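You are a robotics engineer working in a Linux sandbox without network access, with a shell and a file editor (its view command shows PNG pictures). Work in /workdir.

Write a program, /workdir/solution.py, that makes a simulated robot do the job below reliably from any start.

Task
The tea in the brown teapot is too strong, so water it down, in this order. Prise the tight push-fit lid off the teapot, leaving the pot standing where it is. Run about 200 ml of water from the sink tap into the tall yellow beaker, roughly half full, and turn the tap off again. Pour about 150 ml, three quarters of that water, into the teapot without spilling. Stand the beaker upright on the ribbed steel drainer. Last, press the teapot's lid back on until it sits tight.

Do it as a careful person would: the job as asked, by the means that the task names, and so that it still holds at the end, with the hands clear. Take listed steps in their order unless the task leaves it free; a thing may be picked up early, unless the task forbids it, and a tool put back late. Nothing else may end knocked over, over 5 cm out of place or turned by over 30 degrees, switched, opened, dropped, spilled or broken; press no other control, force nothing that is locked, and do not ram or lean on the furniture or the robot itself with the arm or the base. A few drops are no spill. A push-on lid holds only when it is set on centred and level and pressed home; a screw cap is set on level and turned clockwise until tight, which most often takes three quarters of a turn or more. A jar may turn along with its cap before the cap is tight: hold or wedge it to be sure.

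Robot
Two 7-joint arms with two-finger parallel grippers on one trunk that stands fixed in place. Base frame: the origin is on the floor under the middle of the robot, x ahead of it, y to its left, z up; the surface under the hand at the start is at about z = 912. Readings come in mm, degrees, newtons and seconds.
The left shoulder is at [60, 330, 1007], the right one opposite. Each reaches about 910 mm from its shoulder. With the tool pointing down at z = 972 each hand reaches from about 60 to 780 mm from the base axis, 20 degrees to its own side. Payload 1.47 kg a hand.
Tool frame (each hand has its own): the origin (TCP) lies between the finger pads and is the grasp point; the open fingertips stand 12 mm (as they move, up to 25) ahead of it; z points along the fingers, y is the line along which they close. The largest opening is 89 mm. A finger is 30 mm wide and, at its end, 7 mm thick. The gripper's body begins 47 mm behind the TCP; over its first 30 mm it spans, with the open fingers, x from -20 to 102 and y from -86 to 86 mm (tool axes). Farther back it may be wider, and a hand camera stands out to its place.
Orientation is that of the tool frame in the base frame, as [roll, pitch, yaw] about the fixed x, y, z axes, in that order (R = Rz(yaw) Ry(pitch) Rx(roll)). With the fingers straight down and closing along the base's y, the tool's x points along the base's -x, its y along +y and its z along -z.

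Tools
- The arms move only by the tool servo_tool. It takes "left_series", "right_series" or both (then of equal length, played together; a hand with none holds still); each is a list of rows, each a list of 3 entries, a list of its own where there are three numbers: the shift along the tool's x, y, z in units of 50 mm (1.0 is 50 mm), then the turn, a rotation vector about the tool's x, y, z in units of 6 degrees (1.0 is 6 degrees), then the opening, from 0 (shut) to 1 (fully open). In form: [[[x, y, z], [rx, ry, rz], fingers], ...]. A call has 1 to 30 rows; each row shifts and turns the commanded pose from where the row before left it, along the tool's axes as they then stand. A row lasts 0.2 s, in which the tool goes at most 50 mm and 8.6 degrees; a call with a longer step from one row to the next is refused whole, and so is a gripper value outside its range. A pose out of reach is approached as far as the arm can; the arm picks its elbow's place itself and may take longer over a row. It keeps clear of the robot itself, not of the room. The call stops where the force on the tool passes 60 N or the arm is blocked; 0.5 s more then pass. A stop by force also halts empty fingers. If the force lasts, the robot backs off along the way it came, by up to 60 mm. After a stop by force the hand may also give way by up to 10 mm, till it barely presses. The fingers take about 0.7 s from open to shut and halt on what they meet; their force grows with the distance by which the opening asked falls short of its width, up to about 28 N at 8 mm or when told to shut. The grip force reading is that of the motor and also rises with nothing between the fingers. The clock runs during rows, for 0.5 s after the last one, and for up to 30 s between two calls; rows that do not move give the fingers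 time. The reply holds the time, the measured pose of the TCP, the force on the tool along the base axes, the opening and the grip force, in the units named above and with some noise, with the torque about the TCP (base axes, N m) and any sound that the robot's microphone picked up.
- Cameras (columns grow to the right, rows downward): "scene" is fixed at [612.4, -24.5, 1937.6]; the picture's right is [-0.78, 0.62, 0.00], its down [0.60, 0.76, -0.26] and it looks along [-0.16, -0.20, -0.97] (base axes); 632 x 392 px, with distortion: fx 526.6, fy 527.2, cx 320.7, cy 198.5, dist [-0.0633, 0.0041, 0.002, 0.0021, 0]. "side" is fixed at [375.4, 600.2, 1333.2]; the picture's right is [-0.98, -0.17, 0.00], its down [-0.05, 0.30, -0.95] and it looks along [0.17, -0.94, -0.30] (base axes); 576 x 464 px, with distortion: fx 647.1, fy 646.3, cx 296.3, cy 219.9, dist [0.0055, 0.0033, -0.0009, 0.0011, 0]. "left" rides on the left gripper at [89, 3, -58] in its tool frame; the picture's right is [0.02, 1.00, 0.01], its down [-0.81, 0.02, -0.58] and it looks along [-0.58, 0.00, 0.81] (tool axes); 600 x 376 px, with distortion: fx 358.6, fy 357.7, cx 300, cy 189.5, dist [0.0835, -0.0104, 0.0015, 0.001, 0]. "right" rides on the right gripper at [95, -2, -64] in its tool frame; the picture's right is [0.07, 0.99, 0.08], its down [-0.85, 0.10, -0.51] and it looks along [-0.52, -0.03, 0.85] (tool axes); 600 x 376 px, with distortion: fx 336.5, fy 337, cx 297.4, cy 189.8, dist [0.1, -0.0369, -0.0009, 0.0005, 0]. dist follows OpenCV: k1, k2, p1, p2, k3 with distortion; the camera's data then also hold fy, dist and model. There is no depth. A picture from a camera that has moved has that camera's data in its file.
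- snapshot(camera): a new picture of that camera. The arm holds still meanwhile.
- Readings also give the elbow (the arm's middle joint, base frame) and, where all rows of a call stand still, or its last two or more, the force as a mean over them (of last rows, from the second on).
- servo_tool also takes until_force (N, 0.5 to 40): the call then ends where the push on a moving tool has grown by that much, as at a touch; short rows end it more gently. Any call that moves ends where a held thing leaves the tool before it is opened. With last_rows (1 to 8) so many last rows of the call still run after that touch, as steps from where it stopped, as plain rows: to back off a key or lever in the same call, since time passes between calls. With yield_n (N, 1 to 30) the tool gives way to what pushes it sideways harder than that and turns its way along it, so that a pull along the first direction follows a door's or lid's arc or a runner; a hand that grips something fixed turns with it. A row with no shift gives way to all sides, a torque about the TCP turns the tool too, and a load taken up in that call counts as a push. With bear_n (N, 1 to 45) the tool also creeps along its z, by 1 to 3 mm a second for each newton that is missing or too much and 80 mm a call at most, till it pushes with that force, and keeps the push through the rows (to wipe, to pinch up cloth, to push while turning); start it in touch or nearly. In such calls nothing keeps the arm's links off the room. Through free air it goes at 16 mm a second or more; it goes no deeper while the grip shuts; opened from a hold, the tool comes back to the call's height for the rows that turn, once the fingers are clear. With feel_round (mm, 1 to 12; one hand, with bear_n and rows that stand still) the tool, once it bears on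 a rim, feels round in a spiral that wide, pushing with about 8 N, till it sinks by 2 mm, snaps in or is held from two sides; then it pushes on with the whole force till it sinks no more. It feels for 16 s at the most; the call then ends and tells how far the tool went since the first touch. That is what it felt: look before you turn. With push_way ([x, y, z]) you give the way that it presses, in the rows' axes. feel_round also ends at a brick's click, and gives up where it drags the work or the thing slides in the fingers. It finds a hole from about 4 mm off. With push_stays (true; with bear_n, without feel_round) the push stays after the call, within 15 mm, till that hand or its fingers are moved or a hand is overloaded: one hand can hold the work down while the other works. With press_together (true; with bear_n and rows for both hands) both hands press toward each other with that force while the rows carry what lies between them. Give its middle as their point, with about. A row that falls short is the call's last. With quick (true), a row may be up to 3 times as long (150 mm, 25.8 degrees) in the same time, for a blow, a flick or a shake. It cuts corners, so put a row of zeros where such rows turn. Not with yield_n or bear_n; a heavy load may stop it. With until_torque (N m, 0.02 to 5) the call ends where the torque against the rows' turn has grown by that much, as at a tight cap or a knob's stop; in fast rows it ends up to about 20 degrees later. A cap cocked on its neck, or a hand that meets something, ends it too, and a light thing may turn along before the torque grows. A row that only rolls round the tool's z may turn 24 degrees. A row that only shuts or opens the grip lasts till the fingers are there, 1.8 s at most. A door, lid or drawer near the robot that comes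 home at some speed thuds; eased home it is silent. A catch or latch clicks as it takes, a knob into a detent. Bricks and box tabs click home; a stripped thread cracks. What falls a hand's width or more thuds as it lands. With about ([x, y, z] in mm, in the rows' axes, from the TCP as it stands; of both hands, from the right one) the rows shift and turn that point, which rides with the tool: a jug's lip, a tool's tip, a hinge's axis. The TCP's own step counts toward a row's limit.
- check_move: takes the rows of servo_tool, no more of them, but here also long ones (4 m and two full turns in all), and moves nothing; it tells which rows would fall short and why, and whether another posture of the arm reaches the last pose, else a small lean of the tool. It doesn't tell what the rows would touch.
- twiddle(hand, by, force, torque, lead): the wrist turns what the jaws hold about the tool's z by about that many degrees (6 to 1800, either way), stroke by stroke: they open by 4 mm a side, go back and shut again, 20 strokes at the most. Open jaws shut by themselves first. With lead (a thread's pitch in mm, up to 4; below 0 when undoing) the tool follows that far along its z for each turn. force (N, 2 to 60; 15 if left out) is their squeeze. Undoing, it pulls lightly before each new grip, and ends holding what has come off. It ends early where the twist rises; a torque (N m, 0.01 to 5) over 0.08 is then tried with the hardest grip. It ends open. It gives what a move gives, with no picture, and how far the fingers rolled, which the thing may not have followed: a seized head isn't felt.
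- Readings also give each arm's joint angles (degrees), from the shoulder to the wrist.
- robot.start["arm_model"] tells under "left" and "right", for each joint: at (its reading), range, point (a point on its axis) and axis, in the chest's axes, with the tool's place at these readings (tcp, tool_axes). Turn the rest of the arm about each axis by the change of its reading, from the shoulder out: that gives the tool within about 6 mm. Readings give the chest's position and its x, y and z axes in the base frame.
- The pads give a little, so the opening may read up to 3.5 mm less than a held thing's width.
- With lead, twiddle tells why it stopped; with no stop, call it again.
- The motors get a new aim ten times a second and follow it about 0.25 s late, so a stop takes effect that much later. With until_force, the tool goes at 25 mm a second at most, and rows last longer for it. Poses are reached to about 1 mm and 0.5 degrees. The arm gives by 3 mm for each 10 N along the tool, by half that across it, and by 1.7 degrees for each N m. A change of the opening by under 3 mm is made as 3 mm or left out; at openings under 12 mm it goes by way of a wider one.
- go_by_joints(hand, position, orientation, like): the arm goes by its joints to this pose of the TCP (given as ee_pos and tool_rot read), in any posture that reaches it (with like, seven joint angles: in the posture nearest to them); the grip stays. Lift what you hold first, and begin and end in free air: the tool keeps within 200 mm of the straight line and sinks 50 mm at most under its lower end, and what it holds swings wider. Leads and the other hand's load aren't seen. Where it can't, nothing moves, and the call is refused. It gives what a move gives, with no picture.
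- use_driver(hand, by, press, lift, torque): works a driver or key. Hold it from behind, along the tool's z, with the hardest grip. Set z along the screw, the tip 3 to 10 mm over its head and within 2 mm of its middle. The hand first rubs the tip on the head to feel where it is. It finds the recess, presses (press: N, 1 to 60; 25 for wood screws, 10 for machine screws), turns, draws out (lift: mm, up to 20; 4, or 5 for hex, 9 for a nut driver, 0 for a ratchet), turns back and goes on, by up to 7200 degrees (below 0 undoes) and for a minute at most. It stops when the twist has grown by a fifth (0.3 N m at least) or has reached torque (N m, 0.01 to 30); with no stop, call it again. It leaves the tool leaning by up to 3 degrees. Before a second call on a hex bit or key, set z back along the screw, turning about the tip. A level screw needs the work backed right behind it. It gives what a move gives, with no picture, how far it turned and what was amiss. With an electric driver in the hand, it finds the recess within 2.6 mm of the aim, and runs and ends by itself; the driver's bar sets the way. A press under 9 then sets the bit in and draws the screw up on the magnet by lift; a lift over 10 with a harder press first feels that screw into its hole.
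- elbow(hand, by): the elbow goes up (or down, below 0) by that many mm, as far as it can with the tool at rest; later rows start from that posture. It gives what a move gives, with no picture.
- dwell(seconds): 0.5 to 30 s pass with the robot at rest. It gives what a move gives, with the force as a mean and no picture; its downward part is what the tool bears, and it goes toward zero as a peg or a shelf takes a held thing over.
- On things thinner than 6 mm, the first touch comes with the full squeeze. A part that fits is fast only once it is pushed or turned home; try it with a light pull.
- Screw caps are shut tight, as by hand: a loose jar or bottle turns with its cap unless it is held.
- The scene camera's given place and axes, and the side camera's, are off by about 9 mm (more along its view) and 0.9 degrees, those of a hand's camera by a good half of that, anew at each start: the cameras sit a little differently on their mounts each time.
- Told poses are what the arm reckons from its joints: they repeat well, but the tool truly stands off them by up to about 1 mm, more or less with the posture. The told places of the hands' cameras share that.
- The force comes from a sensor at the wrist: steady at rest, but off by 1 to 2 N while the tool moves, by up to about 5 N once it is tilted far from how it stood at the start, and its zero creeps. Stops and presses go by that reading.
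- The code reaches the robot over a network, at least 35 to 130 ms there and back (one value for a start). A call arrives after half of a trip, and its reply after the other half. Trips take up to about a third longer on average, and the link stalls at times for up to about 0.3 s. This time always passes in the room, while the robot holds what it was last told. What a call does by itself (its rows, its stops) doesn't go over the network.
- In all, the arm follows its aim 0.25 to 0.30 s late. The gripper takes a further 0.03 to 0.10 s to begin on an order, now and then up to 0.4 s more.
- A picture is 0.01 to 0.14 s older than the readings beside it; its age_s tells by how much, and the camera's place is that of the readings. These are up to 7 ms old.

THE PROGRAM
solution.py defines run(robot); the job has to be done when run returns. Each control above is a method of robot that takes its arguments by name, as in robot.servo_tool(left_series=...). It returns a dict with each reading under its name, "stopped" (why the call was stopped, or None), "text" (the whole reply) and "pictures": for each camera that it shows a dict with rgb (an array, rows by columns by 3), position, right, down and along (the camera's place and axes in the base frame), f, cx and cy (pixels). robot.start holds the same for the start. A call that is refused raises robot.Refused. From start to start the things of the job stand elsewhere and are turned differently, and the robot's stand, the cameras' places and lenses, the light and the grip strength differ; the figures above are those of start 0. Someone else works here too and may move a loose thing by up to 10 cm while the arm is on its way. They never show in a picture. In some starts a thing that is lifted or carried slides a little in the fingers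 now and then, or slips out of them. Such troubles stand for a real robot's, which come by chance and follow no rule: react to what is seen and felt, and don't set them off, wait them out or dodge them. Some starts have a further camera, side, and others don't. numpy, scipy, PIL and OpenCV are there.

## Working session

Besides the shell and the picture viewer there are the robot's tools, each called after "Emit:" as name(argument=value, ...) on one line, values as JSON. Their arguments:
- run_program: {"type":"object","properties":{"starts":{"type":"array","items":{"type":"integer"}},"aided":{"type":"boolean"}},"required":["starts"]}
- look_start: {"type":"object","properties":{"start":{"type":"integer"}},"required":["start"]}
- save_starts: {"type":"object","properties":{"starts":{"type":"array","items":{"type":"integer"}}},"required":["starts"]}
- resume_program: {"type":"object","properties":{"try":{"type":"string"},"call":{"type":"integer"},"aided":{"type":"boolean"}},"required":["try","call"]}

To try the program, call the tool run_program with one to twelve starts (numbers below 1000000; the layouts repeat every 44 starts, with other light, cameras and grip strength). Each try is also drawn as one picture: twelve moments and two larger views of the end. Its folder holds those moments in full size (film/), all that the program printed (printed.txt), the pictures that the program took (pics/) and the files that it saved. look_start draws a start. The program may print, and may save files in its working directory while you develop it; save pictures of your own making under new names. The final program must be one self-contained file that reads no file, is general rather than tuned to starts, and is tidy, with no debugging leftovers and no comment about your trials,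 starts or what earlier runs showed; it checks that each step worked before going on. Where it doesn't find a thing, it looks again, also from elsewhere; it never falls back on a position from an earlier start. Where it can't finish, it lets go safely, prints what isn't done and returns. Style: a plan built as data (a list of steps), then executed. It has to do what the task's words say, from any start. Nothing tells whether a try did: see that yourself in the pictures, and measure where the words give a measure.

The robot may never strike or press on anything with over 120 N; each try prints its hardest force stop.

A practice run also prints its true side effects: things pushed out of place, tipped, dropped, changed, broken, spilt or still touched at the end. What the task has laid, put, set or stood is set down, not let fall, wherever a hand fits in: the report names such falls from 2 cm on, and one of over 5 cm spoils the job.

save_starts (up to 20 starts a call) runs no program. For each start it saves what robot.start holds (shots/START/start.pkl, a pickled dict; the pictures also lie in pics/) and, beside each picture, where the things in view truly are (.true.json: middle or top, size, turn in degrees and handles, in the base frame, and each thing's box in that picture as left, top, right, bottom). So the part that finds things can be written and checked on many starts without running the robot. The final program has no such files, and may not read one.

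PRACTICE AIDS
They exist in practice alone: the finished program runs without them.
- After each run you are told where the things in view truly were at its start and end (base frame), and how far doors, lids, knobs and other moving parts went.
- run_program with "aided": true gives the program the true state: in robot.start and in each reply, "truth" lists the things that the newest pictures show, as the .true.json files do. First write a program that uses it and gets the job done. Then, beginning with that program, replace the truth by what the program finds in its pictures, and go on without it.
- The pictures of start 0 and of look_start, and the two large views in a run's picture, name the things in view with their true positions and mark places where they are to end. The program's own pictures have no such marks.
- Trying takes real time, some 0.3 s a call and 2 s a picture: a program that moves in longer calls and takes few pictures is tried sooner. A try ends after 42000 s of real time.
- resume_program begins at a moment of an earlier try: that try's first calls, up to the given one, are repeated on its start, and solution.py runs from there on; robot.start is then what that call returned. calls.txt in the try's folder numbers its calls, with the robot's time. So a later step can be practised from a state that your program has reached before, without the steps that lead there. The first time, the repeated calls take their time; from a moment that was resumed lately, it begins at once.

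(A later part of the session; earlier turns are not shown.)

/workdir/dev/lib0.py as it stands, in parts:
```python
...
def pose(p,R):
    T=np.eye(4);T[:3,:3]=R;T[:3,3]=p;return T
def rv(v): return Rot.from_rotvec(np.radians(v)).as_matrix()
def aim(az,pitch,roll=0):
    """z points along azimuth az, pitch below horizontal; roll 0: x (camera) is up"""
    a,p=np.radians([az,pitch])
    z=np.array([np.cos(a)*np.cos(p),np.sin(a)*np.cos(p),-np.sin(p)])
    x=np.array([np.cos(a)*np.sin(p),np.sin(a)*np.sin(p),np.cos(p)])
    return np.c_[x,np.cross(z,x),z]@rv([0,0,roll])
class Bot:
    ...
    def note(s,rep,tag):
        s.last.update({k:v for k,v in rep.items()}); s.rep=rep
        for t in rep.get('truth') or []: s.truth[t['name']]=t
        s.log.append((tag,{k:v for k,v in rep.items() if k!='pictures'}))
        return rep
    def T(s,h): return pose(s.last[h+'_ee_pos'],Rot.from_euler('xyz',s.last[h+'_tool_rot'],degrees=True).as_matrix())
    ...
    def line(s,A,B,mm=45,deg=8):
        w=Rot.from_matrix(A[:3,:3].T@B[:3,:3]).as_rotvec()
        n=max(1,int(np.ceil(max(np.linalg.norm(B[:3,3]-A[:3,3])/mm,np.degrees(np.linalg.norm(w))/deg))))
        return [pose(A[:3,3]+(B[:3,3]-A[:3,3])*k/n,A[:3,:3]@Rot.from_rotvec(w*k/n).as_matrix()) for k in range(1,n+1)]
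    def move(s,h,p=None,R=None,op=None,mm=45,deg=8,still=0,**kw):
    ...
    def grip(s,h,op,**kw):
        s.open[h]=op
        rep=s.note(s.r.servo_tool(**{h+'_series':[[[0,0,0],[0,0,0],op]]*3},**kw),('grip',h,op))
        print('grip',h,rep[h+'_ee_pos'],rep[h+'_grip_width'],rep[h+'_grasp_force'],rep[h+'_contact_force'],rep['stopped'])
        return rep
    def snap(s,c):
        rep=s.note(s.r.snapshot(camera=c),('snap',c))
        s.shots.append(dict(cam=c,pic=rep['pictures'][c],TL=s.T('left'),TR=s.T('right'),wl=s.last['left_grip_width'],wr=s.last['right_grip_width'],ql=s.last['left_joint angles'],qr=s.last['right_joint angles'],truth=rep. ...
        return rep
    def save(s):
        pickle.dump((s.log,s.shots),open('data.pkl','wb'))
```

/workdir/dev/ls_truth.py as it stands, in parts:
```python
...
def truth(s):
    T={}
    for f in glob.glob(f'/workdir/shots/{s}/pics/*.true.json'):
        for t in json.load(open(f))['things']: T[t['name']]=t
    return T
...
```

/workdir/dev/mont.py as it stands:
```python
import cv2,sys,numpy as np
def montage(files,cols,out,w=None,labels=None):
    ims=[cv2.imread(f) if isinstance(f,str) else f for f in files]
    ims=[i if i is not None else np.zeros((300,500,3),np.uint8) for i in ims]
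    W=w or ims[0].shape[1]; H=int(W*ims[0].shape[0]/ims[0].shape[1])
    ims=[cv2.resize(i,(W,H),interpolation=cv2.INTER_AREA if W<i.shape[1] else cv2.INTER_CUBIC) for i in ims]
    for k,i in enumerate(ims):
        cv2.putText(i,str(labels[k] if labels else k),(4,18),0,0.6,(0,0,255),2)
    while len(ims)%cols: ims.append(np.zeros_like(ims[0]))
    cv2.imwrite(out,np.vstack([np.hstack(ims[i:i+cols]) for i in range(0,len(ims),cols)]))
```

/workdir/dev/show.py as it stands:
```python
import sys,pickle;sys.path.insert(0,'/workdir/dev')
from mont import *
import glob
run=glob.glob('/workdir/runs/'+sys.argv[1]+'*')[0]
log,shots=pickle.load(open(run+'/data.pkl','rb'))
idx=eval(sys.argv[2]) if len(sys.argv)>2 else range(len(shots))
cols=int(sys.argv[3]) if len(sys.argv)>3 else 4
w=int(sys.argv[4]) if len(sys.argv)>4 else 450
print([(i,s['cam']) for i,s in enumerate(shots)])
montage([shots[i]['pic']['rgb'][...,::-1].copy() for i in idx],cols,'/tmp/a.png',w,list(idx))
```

View /tmp/a.png

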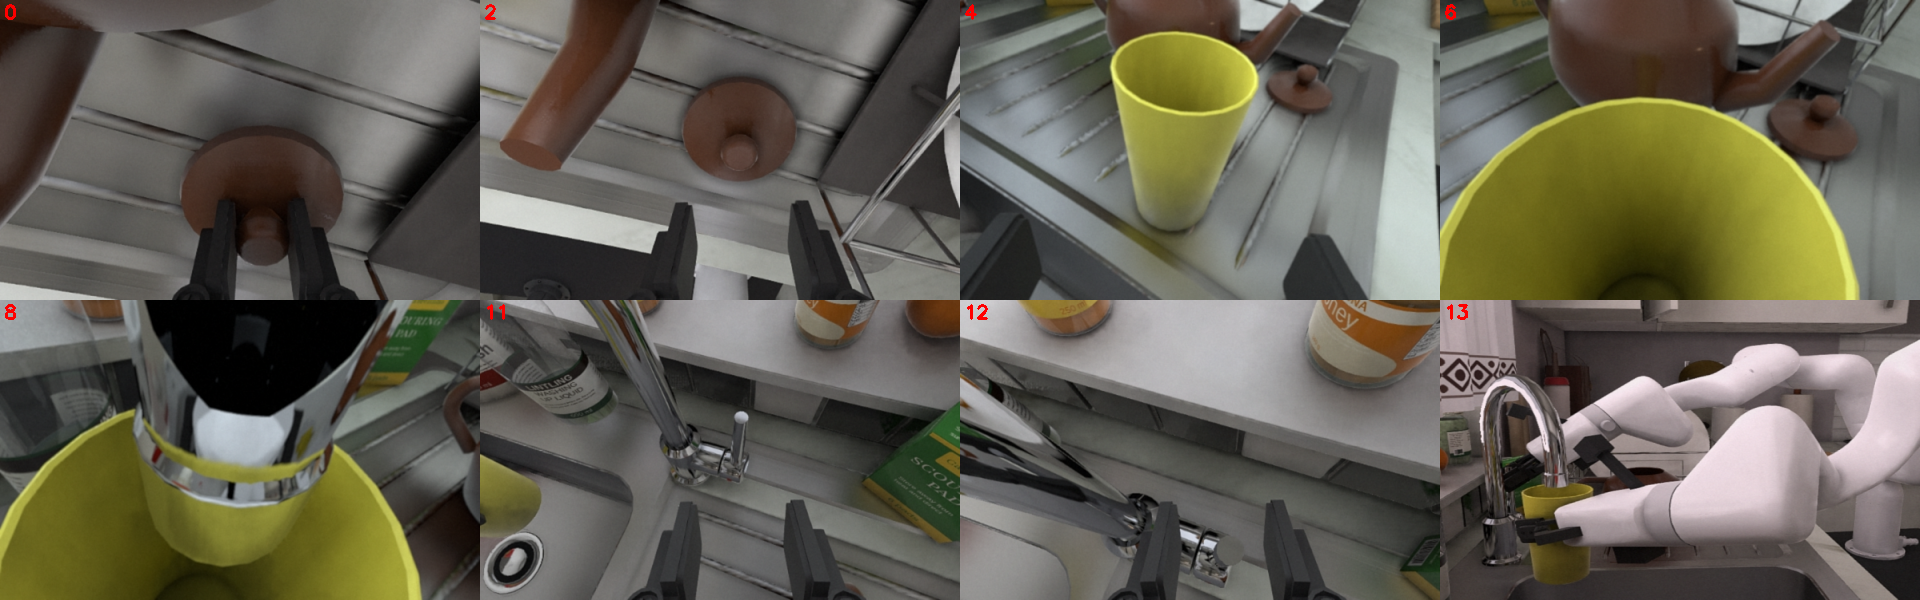

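```bash
cd /workdir; cat > dev/e6.py <<'E'
def run(robot):
    b=Bot(robot); b.open['left']=0
    try:
        b.move('left',[692,109,975],mm=10); b.snap('left')
        b.grip('right',0)
        lv=b.truth['sink tap lever']; pv=np.array(lv['pivot']); ax=rv([0,0,-5])@[0,-1,0]
        G=b.T('right'); cur=[G]
        def turn(a):
            R=rv(ax*a); T=pose(pv-R@pv,R)@G
            rows=b.rows(cur[0],b.line(cur[0],T,10,5),0); cur[0]=T
            rep=b.note(robot.servo_tool(right_series=rows),'turn')
            print('turn',a,b.truth['sink tap lever']['now'],rep['t'],rep['right_contact_force'],rep.get('heard'))
        def weigh(s=1):
            rep=b.note(robot.dwell(seconds=s),'dwell')
            print('  ',rep['t'],rep['left_mean force'],rep['left_ft_torque'],rep.get('heard'))
            return rep['left_mean force'][2]
        for i in range(3): w0=weigh(2)
        for i in range(3): weigh(.5)
        for a in range(2,30,2):
            turn(a); weigh(); w=weigh()
            if w<w0-.5: break
        b.snap('left'); b.snap('side'); b.snap('scene')
        for i in range(30):
            if weigh()<w0-1.7: break
        turn(-1)
        for i in range(3): weigh(2)
        b.snap('left'); b.snap('side'); b.snap('scene'); print(b.truth['yellow beaker'])
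    finally: b.save()
E
cat dev/lib0.py dev/kin0.py dev/e6.py > solution.py
```

```text
(no output)
```

Emit:
resume_program(try="009_start2", call=116, aided=true)

```text
start 2: the program ran to its end; ended at 199 s after 39 calls; force stops 0; side effects: yellow cup is still touched; sink tap lever is still touched; picture: runs/010_start2/film.png
truly, at the start (base frame, mm): teapot middle [583.0, -207.0, 970.0], turned -5.0 degrees; yellow beaker middle [495.0, -44.0, 971.0], turned 143.0 degrees; teapot lid middle [585.0, -207.0, 1045.0], turned -5.0 degrees; dinner plate middle [565.0, -405.0, 1050.0], turned -95.0 degrees; dinner plate middle [561.0, -444.0, 1040.0], turned -95.0 degrees; steel side plate middle [558.0, -484.0, 1029.0], turned -95.0 degrees; sink tap spout middle [752.0, 18.0, 1162.0], turned to -52.0 degrees (shut 0.0, open 60.0)
truly, at the end (base frame, mm): teapot middle [582.0, -206.0, 970.0], turned -5.0 degrees; yellow beaker middle [691.0, 110.0, 957.0], turned 168.0 degrees; sink tap lever middle [786.0, -103.0, 983.0], turned to 5.1 degrees (shut 0.0, open 40.0); washing up liquid bottle middle [837.0, 118.0, 1035.0], turned -56.0 degrees; honey jar middle [935.0, -162.0, 1069.0], turned -149.0 degrees; sink tap spout middle [752.0, 18.0, 1162.0], turned to -52.0 degrees (shut 0.0, open 60.0); scouring pad box middle [812.0, -292.0, 979.0], turned -121.0 degrees; orange hand soap bottle middle [932.0, 44.0, 1087.0], turned -45.0 degrees; hand wash bottle middle [844.0, 263.0, 1038.0], turned -57.0 degrees; orange middle [952.0, -256.0, 1053.0]; washing up liquid bottle cap middle [835.0, 118.0, 1152.0], turned -56.0 degrees; hand wash bottle cap middle [842.0, 263.0, 1157.0], turned -57.0 degrees; dried mint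 jar middle [946.0, -357.0, 1092.0], turned -39.0 degrees; dried mint jar lid middle [946.0, -357.0, 1157.0], turned -39.0 degrees; plug middle [851.0, 416.0, 927.0], turned -117.0 degrees; narrow serving board middle [831.0, -458.0, 1052.0], turned -95.0 degrees
truly, parts that move: sink tap spout turns from 0 (shut) to 60 (open) degrees: -52 at the start, -52 to -52 on the way, -52 at the end; sink tap lever turns from 0 (shut) to 40 (open) degrees: 0 at the start, 0 to 7.1 on the way, 5.1 at the end
move left [692. 109. 975.] err [-0.2  1.2 -0.2] 0.1 q [50.1, 22.2, -39.7, 115.6, 133.8, 43.4, -135.2] F [0.6, 2.1, 1.4] w 69.2 None t 148.8
grip right [781.4, -111.4, 1053.2] 12.5 22.5 [1.2, -2.5, 0.5] None
   153.1 [0.83, 2.23, 1.37] [0.06, 0.23, -0.34] None
   155.6 [0.88, 2.22, 1.34] [0.07, 0.24, -0.3] None
   158.2 [0.87, 2.18, 1.34] [0.06, 0.23, -0.31] None
   159.2 [0.84, 2.15, 1.33] [0.06, 0.22, -0.27] None
   160.3 [0.85, 2.17, 1.29] [0.07, 0.24, -0.3] None
   161.4 [0.85, 2.15, 1.27] [0.07, 0.24, -0.28] None
turn 2 0.8 162.2 [6.2, -2.2, 0.7] None
   163.8 [0.83, 2.17, 1.27] [0.08, 0.22, -0.26] None
   165.3 [0.79, 2.18, 1.25] [0.07, 0.25, -0.33] None
turn 4 2.7 166.1 [6.2, -2.5, 0.5] None
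   167.7 [0.8, 2.22, 1.16] [0.05, 0.2, -0.3] None
   169.3 [0.8, 2.2, 1.12] [0.07, 0.23, -0.3] None
turn 6 4.7 170.2 [7.7, -2.5, 0.6] None
   171.8 [0.79, 2.25, 1.01] [0.06, 0.23, -0.3] None
   173.3 [0.84, 2.26, 0.99] [0.05, 0.22, -0.3] None
turn 8 6.6 174.1 [7.5, -1.5, 0.9] None
   175.7 [0.84, 2.22, 0.85] [0.06, 0.25, -0.33] None
   177.3 [0.89, 2.25, 0.7] [0.05, 0.21, -0.28] None
   179.0 [0.95, 2.25, 0.56] [0.07, 0.23, -0.29] None
   180.6 [0.96, 2.26, 0.4] [0.07, 0.24, -0.3] None
   182.2 [0.94, 2.26, 0.27] [0.08, 0.27, -0.32] None
   183.7 [0.98, 2.24, 0.11] [0.07, 0.25, -0.32] None
   185.3 [0.97, 2.21, -0.04] [0.06, 0.24, -0.34] None
   186.8 [0.98, 2.23, -0.11] [0.07, 0.25, -0.34] None
   188.4 [0.94, 2.26, -0.27] [0.06, 0.24, -0.31] None
   190.0 [0.98, 2.28, -0.4] [0.04, 0.23, -0.35] None
turn -1 5.5 191.0 [-15.1, -5.2, 1.9] None
   193.6 [0.99, 2.21, -0.66] [0.09, 0.24, -0.27] None
   196.1 [0.98, 2.23, -0.81] [0.09, 0.24, -0.29] None
   198.7 [1.01, 2.27, -0.95] [0.09, 0.28, -0.34] None
{'name': 'yellow beaker', 'centre': [691.0, 110.0, 957.0], 'size': [74.0, 70.0, 125.0], 'yaw': 168.0, 'tilt': 1, 'foot_top_z': [894.0, 1020.0]}
```

```bash
cd /workdir; python3 dev/show.py 010 "[0,1,4,2,5,6]" 3 600; tail -1 runs/010_start2/calls.txt; python3 -c "
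import pickle
log,shots=pickle.load(open('runs/010_start2/data.pkl','rb'))
for i,(t,r) in enumerate(log):
    if 'right_ee_pos' in r and i in (3,4,10,11,13,14,16,17,19,20,30,32,33,34,35,36): print(i,t,r['right_ee_pos'],r['right_tool_rot'],r.get('right_mean force',r['right_contact_force']),r['right_ft_torque'],r['right_grip_width'],r['stopped'],[x['now'] for x in r['truth'] if 'lever' in x['name']])
"
```

```text
[(0, 'left'), (1, 'left'), (2, 'side'), (3, 'scene'), (4, 'left'), (5, 'side'), (6, 'scene')]
155 198.9 s snapshot
3 ('grip', 'right', 0) [781.4, -111.4, 1053.2] [-177.3, -55.0, 12.6] [0.88, -1.63, 0.52] [0.73, 0.25, 0.02] 12.5 None [0.0]
4 dwell [781.3, -111.4, 1053.2] [-177.3, -55.0, 12.5] [1.08, -2.43, 0.56] [0.72, 0.27, 0.0] 12.5 None [0.1]
10 turn [779.9, -111.2, 1053.1] [-178.3, -56.6, 13.6] [6.2, -2.2, 0.7] [0.75, 0.49, 0.09] 12.5 None [0.8]
11 dwell [779.7, -111.2, 1053.1] [-178.3, -56.6, 13.7] [5.87, -1.94, 0.67] [0.75, 0.42, 0.07] 12.5 None [0.9]
13 turn [777.0, -110.9, 1052.7] [-179.7, -58.6, 14.4] [6.2, -2.5, 0.5] [0.77, 0.36, 0.08] 12.7 None [2.7]
14 dwell [776.9, -110.9, 1052.7] [-179.7, -58.7, 14.4] [5.48, -2.65, 0.64] [0.77, 0.35, 0.08] 12.7 None [2.7]
16 turn [773.7, -110.6, 1052.4] [179.0, -60.7, 15.8] [7.7, -2.5, 0.6] [0.83, 0.3, 0.1] 12.7 None [4.7]
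17 dwell [773.6, -110.6, 1052.4] [178.9, -60.8, 15.8] [7.19, -2.39, 0.92] [0.8, 0.28, 0.06] 12.7 None [4.7]
19 turn [770.5, -110.7, 1051.8] [177.2, -62.7, 17.2] [7.5, -1.5, 0.9] [0.71, 0.24, 0.07] 12.7 None [6.6]
20 dwell [770.4, -110.7, 1051.8] [177.1, -62.7, 17.2] [7.4, -1.79, 0.77] [0.73, 0.23, 0.08] 12.7 None [6.7]
30 dwell [769.8, -110.4, 1051.8] [177.2, -63.0, 17.1] [4.81, -2.04, 0.52] [0.81, 0.05, 0.01] 12.7 None [7.1]
32 dwell [769.7, -110.4, 1051.8] [177.2, -63.1, 17.0] [4.34, -2.06, 0.49] [0.79, 0.05, 0.0] 12.7 None [7.1]
33 turn [776.5, -109.6, 1052.6] [-177.9, -53.5, 13.3] [-15.1, -5.2, 1.9] [0.28, 0.4, 0.03] 11.2 None [5.5]
34 dwell [776.7, -109.6, 1052.6] [-177.9, -53.5, 13.3] [-14.27, -4.95, 1.75] [0.3, 0.41, 0.02] 11.2 None [5.4]
35 dwell [777.0, -109.6, 1052.6] [-177.9, -53.5, 13.2] [-13.56, -4.82, 1.72] [0.32, 0.43, 0.05] 11.2 None [5.3]
36 dwell [777.2, -109.7, 1052.6] [-177.8, -53.5, 13.2] [-12.92, -4.69, 1.72] [0.31, 0.44, 0.02] 11.2 None [5.1]
```

View /tmp/a.png

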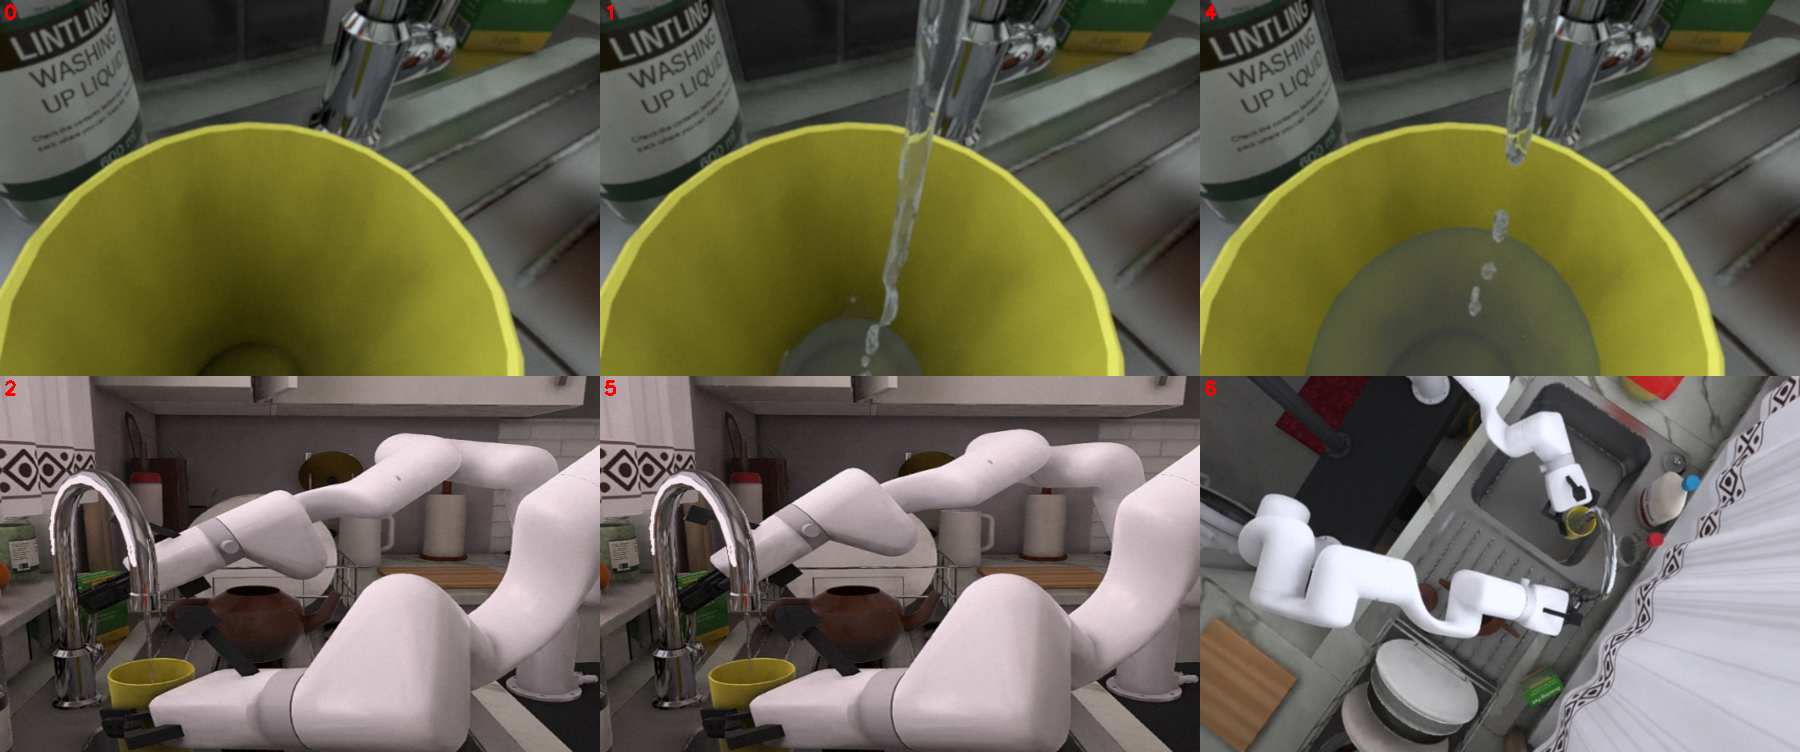

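```bash
cd /workdir; grep -n servo runs/010_start2/calls.txt | tail -3; cat > dev/e7.py <<'E'
def run(robot):
    b=Bot(robot); b.open['left']=0; b.open['right']=0
    try:
        lv=b.truth['sink tap lever']; pv=np.array(lv['pivot']); ax=rv([0,0,-5])@[0,-1,0]
        G=b.T('right'); cur=[G]
        def turn(a):
            R=rv(ax*a); T=pose(pv-R@pv,R)@G
            rows=b.rows(cur[0],b.line(cur[0],T,10,5),0); cur[0]=T
            rep=b.note(robot.servo_tool(right_series=rows),'turn')
            print('turn',a,b.truth['sink tap lever']['now'],rep['t'],rep['right_ee_pos'],rep['right_contact_force'],rep['right_ft_torque'],rep['right_grip_width'],rep.get('heard'))
        for a in range(-2,-15,-1): turn(a)
        for a in range(-12,6,2): turn(a)
        for a in range(2,-15,-2): turn(a)
        b.snap('right')
    finally: b.save()
E
cat dev/lib0.py dev/kin0.py dev/e7.py > solution.py
```

```text
132:132 170.2 s servo_tool
135:135 174.1 s servo_tool
149:149 191.0 s servo_tool
```

Emit:
resume_program(try="010_start2", call=136, aided=true)

```text
start 2: the program ran to its end; ended at 202 s after 32 calls; force stops 0; side effects: yellow cup is still touched; sink tap lever is still touched; picture: runs/011_start2/film.png
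truly, at the start (base frame, mm): teapot middle [583.0, -207.0, 970.0], turned -5.0 degrees; yellow beaker middle [495.0, -44.0, 971.0], turned 143.0 degrees; teapot lid middle [585.0, -207.0, 1045.0], turned -5.0 degrees; dinner plate middle [565.0, -405.0, 1050.0], turned -95.0 degrees; dinner plate middle [561.0, -444.0, 1040.0], turned -95.0 degrees; steel side plate middle [558.0, -484.0, 1029.0], turned -95.0 degrees; sink tap spout middle [752.0, 18.0, 1162.0], turned to -52.0 degrees (shut 0.0, open 60.0)
truly, at the end (base frame, mm): teapot middle [582.0, -206.0, 970.0], turned -5.0 degrees; yellow beaker middle [691.0, 110.0, 957.0], turned 168.0 degrees; sink tap lever middle [786.0, -103.0, 983.0], turned to 3.7 degrees (shut 0.0, open 40.0); washing up liquid bottle middle [837.0, 118.0, 1035.0], turned -56.0 degrees; honey jar middle [935.0, -162.0, 1069.0], turned -149.0 degrees; sink tap spout middle [752.0, 18.0, 1162.0], turned to -52.0 degrees (shut 0.0, open 60.0); scouring pad box middle [812.0, -292.0, 979.0], turned -121.0 degrees; orange hand soap bottle middle [932.0, 44.0, 1087.0], turned -45.0 degrees; hand wash bottle middle [844.0, 263.0, 1038.0], turned -57.0 degrees; orange middle [952.0, -256.0, 1053.0]; washing up liquid bottle cap middle [835.0, 118.0, 1152.0], turned -56.0 degrees; hand wash bottle cap middle [842.0, 263.0, 1157.0], turned -57.0 degrees; dried mint jar middle [946.0, -357.0, 1092.0], turned -39.0 degrees; dried mint jar lid middle [946.0, -357.0, 1157.0], turned -39.0 degrees; plug middle [851.0, 416.0, 927.0], turned -117.0 degrees; narrow serving board middle [831.0, -458.0, 1052.0], turned -95.0 degrees
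truly, parts that move: sink tap spout turns from 0 (shut) to 60 (open) degrees: -52 at the start, -52 to -52 on the way, -52 at the end; sink tap lever turns from 0 (shut) to 40 (open) degrees: 0 at the start, 0 to 13.6 on the way, 3.7 at the end
 6.7 179.1 [772.2, -110.3, 1052.5] [-10.3, -5.8, 0.8] [0.87, 0.24, 0.09] 11.6 None
turn -6 6.6 179.9 [772.9, -109.8, 1052.5] [-12.5, -6.0, 1.9] [0.66, 0.31, 0.08] 11.6 None
turn -7 6.3 180.7 [773.6, -110.1, 1052.6] [-15.4, -6.4, 2.0] [0.55, 0.36, 0.04] 11.6 None
turn -8 5.7 181.5 [775.3, -109.8, 1052.9] [-15.2, -5.5, 2.2] [0.44, 0.37, 0.06] 11.6 None
turn -9 5.0 182.4 [776.9, -109.9, 1053.1] [-13.9, -5.6, 2.0] [0.41, 0.43, 0.06] 11.2 None
turn -10 4.2 183.2 [778.1, -109.9, 1053.2] [-14.8, -5.6, 1.9] [0.41, 0.37, 0.02] 11.2 None
turn -11 2.9 184.0 [780.4, -109.9, 1053.1] [-14.9, -5.7, 2.1] [0.43, 0.38, 0.0] 11.6 None
turn -12 2.1 184.8 [781.8, -110.2, 1053.3] [-14.7, -5.8, 2.7] [0.41, 0.37, 0.02] 11.2 None
turn -13 1.0 185.7 [783.8, -110.1, 1053.4] [-14.2, -5.3, 2.6] [0.42, 0.36, -0.01] 11.2 None
turn -14 0.2 186.7 [785.5, -110.0, 1053.5] [-14.5, -5.4, 2.1] [0.45, 0.32, 0.01] 11.2 None
turn -12 0.1 187.5 [785.8, -109.8, 1053.4] [-2.7, -3.2, 1.3] [0.6, 0.49, 0.07] 11.6 None
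turn -10 0.2 188.3 [785.4, -109.9, 1053.4] [5.3, -2.0, 1.0] [0.69, 0.52, 0.1] 11.6 None
turn -8 2.2 189.2 [782.1, -110.0, 1053.1] [5.6, -1.8, 2.1] [0.67, 0.45, 0.07] 11.6 None
turn -6 3.7 190.0 [779.7, -109.6, 1053.0] [5.7, -2.0, 1.8] [0.68, 0.5, 0.12] 12.0 None
turn -4 5.6 190.8 [776.8, -109.4, 1052.7] [7.6, -1.2, 1.5] [0.76, 0.31, 0.07] 12.0 None
turn -2 7.5 191.6 [773.9, -109.2, 1052.6] [7.7, -1.4, 1.5] [0.71, 0.29, 0.1] 12.0 None
turn 0 9.5 192.4 [770.8, -109.0, 1051.9] [8.2, -1.4, 1.2] [0.8, 0.28, 0.13] 12.0 None
turn 2 11.6 193.3 [767.5, -108.7, 1051.3] [7.2, -1.8, 1.0] [0.84, 0.13, 0.1] 12.0 None
turn 4 13.6 194.1 [764.5, -108.4, 1050.4] [7.0, -1.9, 1.5] [0.72, 0.23, 0.16] 12.0 None
turn 2 13.6 194.9 [764.7, -108.3, 1050.5] [0.3, -3.4, 1.6] [0.81, 0.01, 0.08] 11.6 None
turn 0 13.6 195.7 [765.6, -108.3, 1051.0] [-6.1, -4.3, 1.5] [0.5, 0.2, 0.07] 11.2 None
turn -2 13.5 196.6 [766.3, -108.2, 1050.9] [-12.3, -4.6, 2.4] [0.24, 0.31, 0.06] 11.2 None
turn -4 12.7 197.4 [768.5, -107.9, 1051.4] [-15.2, -4.9, 2.7] [-0.04, 0.41, 0.0] 11.2 None
turn -6 10.9 198.2 [772.0, -107.8, 1051.9] [-15.3, -4.7, 2.8] [0.06, 0.41, 0.02] 11.2 None
turn -8 9.1 199.0 [775.1, -108.2, 1052.4] [-14.4, -4.8, 2.6] [0.08, 0.37, 0.01] 11.2 None
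turn -10 7.1 199.8 [778.4, -108.3, 1052.6] [-15.1, -4.9, 2.2] [0.08, 0.37, 0.02] 11.2 None
turn -12 5.0 200.8 [781.9, -108.5, 1052.7] [-12.1, -3.5, 2.3] [0.08, 0.34, -0.02] 11.2 None
turn -14 3.7 201.6 [784.5, -108.6, 1052.9] [-14.0, -3.3, 2.6] [-0.17, 0.34, -0.04] 11.2 None
```

```bash
cd /workdir; cat > dev/e7.py <<'E'
def run(robot):
    b=Bot(robot); b.open['left']=0; b.open['right']=0
    try:
        G=b.T('right'); p=G[:3,3]; z=G[:3,2]
        b.grip('right',.4); b.move('right',p-z*45-[0,0,5],mm=20); b.grip('right',0); b.snap('right')
        for i in range(18):
            rep=b.note(robot.servo_tool(right_series=[[(G[:3,:3].T@[2.5/50,0,0]).tolist(),[0,0,0],0]]),'push')
            print(b.truth['sink tap lever']['now'],rep['right_ee_pos'],rep['right_contact_force'],rep['right_ft_torque'],rep.get('heard'))
            if rep['right_contact_force'][0]<-25: break
        b.snap('right'); b.snap('side')
    finally: b.save()
E
cat dev/lib0.py dev/kin0.py dev/e7.py > solution.py
```

```text
(no output)
```

Emit:
resume_program(try="010_start2", call=136, aided=true)

```text
start 2: the program ran to its end; ended at 193 s after 20 calls; force stops 0; side effects: yellow cup is still touched; sink tap lever is still touched; picture: runs/012_start2/film.png
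truly, at the start (base frame, mm): teapot middle [583.0, -207.0, 970.0], turned -5.0 degrees; yellow beaker middle [495.0, -44.0, 971.0], turned 143.0 degrees; teapot lid middle [585.0, -207.0, 1045.0], turned -5.0 degrees; dinner plate middle [565.0, -405.0, 1050.0], turned -95.0 degrees; dinner plate middle [561.0, -444.0, 1040.0], turned -95.0 degrees; steel side plate middle [558.0, -484.0, 1029.0], turned -95.0 degrees; sink tap spout middle [752.0, 18.0, 1162.0], turned to -52.0 degrees (shut 0.0, open 60.0)
truly, at the end (base frame, mm): teapot middle [582.0, -206.0, 970.0], turned -5.0 degrees; yellow beaker middle [691.0, 110.0, 958.0], turned 168.0 degrees; sink tap lever middle [787.0, -103.0, 983.0], turned to -0.0 degrees (shut 0.0, open 40.0); washing up liquid bottle middle [837.0, 118.0, 1035.0], turned -56.0 degrees; sink tap spout middle [752.0, 18.0, 1162.0], turned to -52.0 degrees (shut 0.0, open 60.0); honey jar middle [935.0, -162.0, 1069.0], turned -149.0 degrees; scouring pad box middle [812.0, -292.0, 979.0], turned -121.0 degrees; hand wash bottle middle [844.0, 263.0, 1038.0], turned -57.0 degrees; washing up liquid bottle cap middle [835.0, 118.0, 1152.0], turned -56.0 degrees; orange hand soap bottle middle [932.0, 44.0, 1087.0], turned -45.0 degrees; orange middle [952.0, -256.0, 1053.0]; hand wash bottle cap middle [842.0, 263.0, 1157.0], turned -57.0 degrees; dried mint jar middle [946.0, -357.0, 1092.0], turned -39.0 degrees; dried mint jar lid middle [946.0, -357.0, 1157.0], turned -39.0 degrees; dinner plate middle [563.0, -407.0, 1050.0], turned -94.0 degrees; narrow serving board middle [831.0, -458.0, 1052.0], turned -95.0 degrees
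truly, parts that move: sink tap spout turns from 0 (shut) to 60 (open) degrees: -52 at the start, -52 to -52 on the way, -52 at the end; sink tap lever turns from 0 (shut) to 40 (open) degrees: 6.7 at the start, -0 to 6.7 on the way, -0 at the end
grip right [770.6, -110.7, 1051.9] 36.0 0.1 [0.4, 0.3, 0.5] None
move right [ 731.78 -120.23 1067.31] err [-1.98  2.63 -0.31] 0.1 q [31.3, 17.6, -17.8, 112.3, -15.4, -12.5, 20.5] F [0.5, 0.0, 0.4] w 36.0 None t 179.6
grip right [729.9, -117.6, 1067.1] 0.0 18.3 [0.4, 0.0, 0.5] None
6.7 [732.3, -117.3, 1066.6] [0.1, 0.2, 0.5] [-0.04, 0.06, -0.02] None
6.7 [734.5, -117.3, 1066.8] [0.3, 0.3, 0.7] [-0.05, 0.09, -0.02] None
6.7 [737.4, -117.8, 1066.8] [0.5, 0.7, 0.6] [-0.08, 0.1, -0.07] None
6.7 [739.6, -117.4, 1066.3] [0.5, 0.4, 0.8] [-0.07, 0.13, -0.03] None
6.7 [741.6, -117.9, 1066.2] [-2.2, -0.5, 0.7] [-0.05, 0.08, -0.04] None
6.7 [741.7, -117.9, 1066.2] [-8.8, -2.1, 1.2] [-0.04, 0.07, -0.04] None
5.4 [744.0, -118.0, 1066.7] [-9.3, -2.5, 1.3] [-0.04, 0.05, -0.05] None
4.1 [746.3, -118.2, 1067.2] [-9.3, -2.7, 1.1] [-0.03, 0.07, -0.03] None
2.5 [749.4, -118.5, 1067.6] [-9.3, -3.0, 1.6] [0.0, 0.05, 0.0] None
1.0 [752.2, -118.4, 1067.6] [-9.2, -3.1, 1.7] [-0.03, 0.05, -0.06] None
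-0.0 [754.1, -118.8, 1067.7] [-9.7, -3.4, 1.7] [-0.01, 0.02, -0.05] None
-0.0 [754.2, -118.8, 1067.7] [-17.6, -5.1, 2.2] [-0.03, 0.03, -0.07] None
-0.0 [754.3, -118.8, 1067.7] [-24.8, -5.9, 3.0] [-0.02, -0.03, -0.04] None
-0.0 [754.3, -118.9, 1067.7] [-31.5, -7.3, 3.4] [-0.02, -0.06, -0.04] None
```

```bash
cd /workdir; cat > dev/e8.py <<'E'
def run(robot):
    b=Bot(robot); b.open['left']=0; b.open['right']=0
    try:
        G=b.T('right'); p=G[:3,3]; z=G[:3,2]
        b.move('right',p,op=.3); b.move('right',p-z*38,mm=20); b.move('right',op=0)
        b.move('right',p-z*38+[30,0,0],until_force=20)
        print(robot.dwell(seconds=2)['left_mean force']); b.snap('left')
        b.move('right',[680,-110,1130],aim(15,55)); b.move('right',[400,-200,1250],aim(15,90)); b.move('right',[300,-330,1250],aim(0,90))
        bk=b.truth['yellow beaker']; L=b.T('left'); top=np.array(bk['centre'])+[0,0,62.5]
        off=L[:3,:3].T@(top-L[:3,3]); print(off)
        b.move('left',[620,140,1000],mm=15); b.move('left',[560,100,1100],aim(-50,15),mm=15)
        R0=aim(-50,15); d=np.array([np.cos(np.radians(10)),np.sin(np.radians(10)),0]); ax=np.cross([0,0,1],d)
        lip=off+R0.T@d*36; M=np.array([584,-206,1031.])
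        def P(a):
            R=rv(ax*a)@R0; w=M-d*np.interp(a,[0,50,90],[60,14,10])+[0,0,np.interp(a,[0,50,90],[80,35,20])]
            return pose(w-R@lip,R)
        b.move('left',P(0)[:3,3],R0,mm=15); cur=P(0); a0=0
        for a in (30,45,50,55,60,65,70,75,78,60,30,0):
            Ts=[P(x) for x in np.linspace(a0,a,6)[1:]]; a0=a
            rep=b.note(robot.servo_tool(left_series=b.rows(cur,Ts,0)),'tilt'); cur=Ts[-1]
            if a in(50,60,65,75,78,0): b.snap('left'); b.snap('side')
            r2=b.note(robot.dwell(seconds=1.5),'dwell')
            print(a,rep['stopped'],rep.get('heard'),rep['left_contact_force'],r2['left_mean force'],r2['left_joint angles'],r2['left_ee_pos']-cur[:3,3],b.truth['yellow beaker']['tilt'])
    finally: b.save()
E
cat dev/lib0.py dev/kin0.py dev/e8.py > solution.py
```

```text
(no output)
```

Emit:
resume_program(try="010_start2", call=145, aided=true)

```text
start 2: the program ran to its end; ended at 254 s after 50 calls; force stops 0; side effects: yellow cup is still touched; picture: runs/013_start2/film.png
truly, at the start (base frame, mm): teapot middle [583.0, -207.0, 970.0], turned -5.0 degrees; yellow beaker middle [495.0, -44.0, 971.0], turned 143.0 degrees; teapot lid middle [585.0, -207.0, 1045.0], turned -5.0 degrees; dinner plate middle [565.0, -405.0, 1050.0], turned -95.0 degrees; dinner plate middle [561.0, -444.0, 1040.0], turned -95.0 degrees; steel side plate middle [558.0, -484.0, 1029.0], turned -95.0 degrees; sink tap spout middle [752.0, 18.0, 1162.0], turned to -52.0 degrees (shut 0.0, open 60.0)
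truly, at the end (base frame, mm): teapot middle [581.0, -221.0, 970.0], turned 22.0 degrees; yellow beaker middle [487.0, -223.0, 1046.0], turned 158.0 degrees; sink drainer top [575.0, -214.0, 909.0], turned -95.0 degrees; teapot lid middle [430.0, -269.0, 926.0], turned -5.0 degrees; dinner plate middle [563.0, -407.0, 1050.0], turned -94.0 degrees; dinner plate middle [560.0, -447.0, 1040.0], turned -94.0 degrees; steel side plate middle [557.0, -486.0, 1029.0], turned -94.0 degrees; dinner plate middle [554.0, -532.0, 1049.0], turned -94.0 degrees; sink tap lever middle [787.0, -103.0, 983.0], turned to -0.0 degrees (shut 0.0, open 40.0); scouring pad box middle [812.0, -292.0, 979.0], turned -121.0 degrees; sink tap spout middle [752.0, 18.0, 1162.0], turned to -52.0 degrees (shut 0.0, open 60.0); dish rack middle [550.0, -584.0, 977.0], turned -94.0 degrees; narrow serving board middle [831.0, -458.0, 1052.0], turned -95.0 degrees
truly, parts that move: sink tap spout turns from 0 (shut) to 60 (open) degrees: -52 at the start, -52 to -52 on the way, -52 at the end; sink tap lever turns from 0 (shut) to 40 (open) degrees: 6.7 at the start, -0 to 7 on the way, -0 at the end
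.5, -16.6, 105.6, -16.7, -9.4, 19.1] F [-4.1, -1.3, 2.7] w 0.0 stopped in row 1 (right hand): the force on the tool changed by as much as was asked; the commanded pose now lies on the row's line, as far along as the tool got t 190.9
[1.04, 2.19, -0.5]
move right [ 680. -110. 1130.] err [ 0.3  0.  -2.5] 0.42 q [19.5, 10.3, 1.0, 92.2, -5.1, 42.9, 7.8] F [0.2, 0.4, 0.2] w 0.0 None t 195.0
move right [ 400. -200. 1250.] err [-1.3  1.  -0.3] 0.3 q [18.8, -11.6, 1.8, 81.3, 0.6, 110.2, 5.9] F [0.5, 0.0, 0.0] w 0.0 None t 197.2
move right [ 300. -330. 1250.] err [ 0.4 -0.5  0.4] 0.22 q [12.1, -32.8, -5.9, 97.5, -3.7, 115.2, 5.6] F [0.1, 0.5, 0.7] w 0.0 None t 198.8
[ 43.57  -0.21 -12.04]
move left [ 620.  140. 1000.] err [-0.7  0.   0.6] 0.1 q [53.1, 2.9, -40.9, 130.2, 130.5, 37.2, -142.8] F [0.9, 2.2, -0.8] w 69.2 None t 200.6
move left [ 560.  100. 1100.] err [0.4 0.5 0.2] 0.15 q [55.6, -16.2, -33.7, 132.0, 107.3, 24.3, -125.7] F [1.2, 1.8, -0.4] w 69.2 None t 203.1
move left [ 489.52 -223.07 1065.8 ] err [ 0.38 -0.53 -0.8 ] 0.22 q [89.6, 22.2, -40.1, 97.0, 167.8, 9.4, -154.0] F [1.1, 2.6, -0.3] w 69.2 None t 208.3
30 None None [1.0, 2.3, -1.0] [1.02, 1.75, -0.7] [45.4, 18.4, 12.9, 99.9, 85.8, 0.8, -61.6] [ 0.1  -0.23 -1.26] 33
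45 None None [0.7, 1.4, -0.7] [0.92, 1.39, -0.7] [46.0, 18.1, 6.0, 99.6, 67.5, 14.9, -31.9] [-0.01 -0.8  -1.6 ] 48
50 None None [0.7, 1.3, -0.6] [0.9, 1.32, -0.74] [45.0, 18.6, 4.9, 98.1, 65.7, 19.9, -26.5] [-0.09 -0.14 -1.33] 53
55 None None [0.9, 1.2, -1.0] [0.69, 1.21, -0.8] [44.3, 19.1, 4.2, 96.6, 64.5, 24.3, -21.6] [-0.18 -1.04 -1.99] 58
60 None None [0.7, 1.3, -0.8] [0.75, 1.12, -0.65] [43.4, 19.6, 3.6, 94.9, 63.5, 28.9, -16.6] [-0.59 -1.02 -1.43] 63
65 None None [0.8, 1.3, -0.4] [0.73, 1.08, -0.39] [42.4, 20.4, 3.0, 92.8, 62.7, 33.5, -12.0] [-0.33 -1.17 -1.2 ] 68
70 None None [0.6, 0.9, -0.3] [0.73, 0.81, -0.11] [41.1, 21.4, 2.9, 90.8, 63.0, 37.7, -8.4] [-0.6  -1.   -1.67] 73
75 None None [0.9, 0.6, 0.2] [0.92, 0.62, 0.26] [39.6, 22.7, 2.8, 88.5, 63.6, 42.2, -4.7] [-0.27 -0.8  -1.6 ] 78
78 None None [0.8, 0.8, 0.6] [0.88, 0.66, 0.65] [39.0, 23.5, 2.7, 87.1, 63.5, 44.5, -2.4] [-0.53 -0.88 -1.82] 80
60 None None [1.0, 1.1, 0.5] [0.88, 0.98, 0.7] [42.8, 19.5, 4.1, 94.9, 62.6, 29.1, -15.8] [-0.49 -0.02 -1.33] 63
30 None None [0.9, 1.7, 1.1] [0.98, 1.59, 0.99] [42.7, 18.7, 16.2, 99.9, 84.0, 0.1, -60.6] [-0.4  -1.63 -1.46] 33
0 None None [1.2, 2.2, 0.8] [1.0, 2.09, 1.1] [93.6, 23.7, -44.4, 97.2, 164.0, 9.8, -147.9] [-0.52 -1.53 -2.  ] 5
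```

```bash
cd /workdir; head -6 runs/013_start2/printed.txt | cut -c1-170; python3 dev/show.py 013 "[0,3,5,7,9,11,4,8]" 4 480; tail -1 runs/013_start2/calls.txt
```

```text
move right [ 770.1 -110.5 1051.6] err [ 0.4 -0.2  0.2] 0.18 q [29.2, 26.1, -16.7, 102.6, -15.8, -11.4, 20.8] F [0.3, 0.6, 0.4] w 26.5 None t 186.7
move right [ 737.21 -118.61 1068.83] err [-2.51  2.51 -1.13] 1.52 q [36.4, 18.8, -23.3, 110.7, -16.0, -11.0, 19.7] F [0.3, 0.3, 0.4] w 26.5 None t 187.8
move right [ 734.7 -116.1 1067.7] err [ 0.3 -0.1  0.4] 0.0 q [36.4, 18.8, -23.3, 110.6, -16.0, -11.0, 19.7] F [0.4, 0.2, 0.4] w 0.0 None t 189.0
move right [ 767.21 -118.61 1068.83] err [-12.11   1.51   2.37] 0.2 q [29.4, 21.5, -16.6, 105.6, -16.7, -9.4, 19.1] F [-4.1, -1.3, 2.7] w 0.0 stopped in row 1 (right hand
[1.04, 2.19, -0.5]
move right [ 680. -110. 1130.] err [ 0.3  0.  -2.5] 0.42 q [19.5, 10.3, 1.0, 92.2, -5.1, 42.9, 7.8] F [0.2, 0.4, 0.2] w 0.0 None t 195.0
[(0, 'left'), (1, 'left'), (2, 'side'), (3, 'left'), (4, 'side'), (5, 'left'), (6, 'side'), (7, 'left'), (8, 'side'), (9, 'left'), (10, 'side'), (11, 'left'), (12, 'side'), (13, 'left'), (14, 'side')]
195 253.8 s dwell
```

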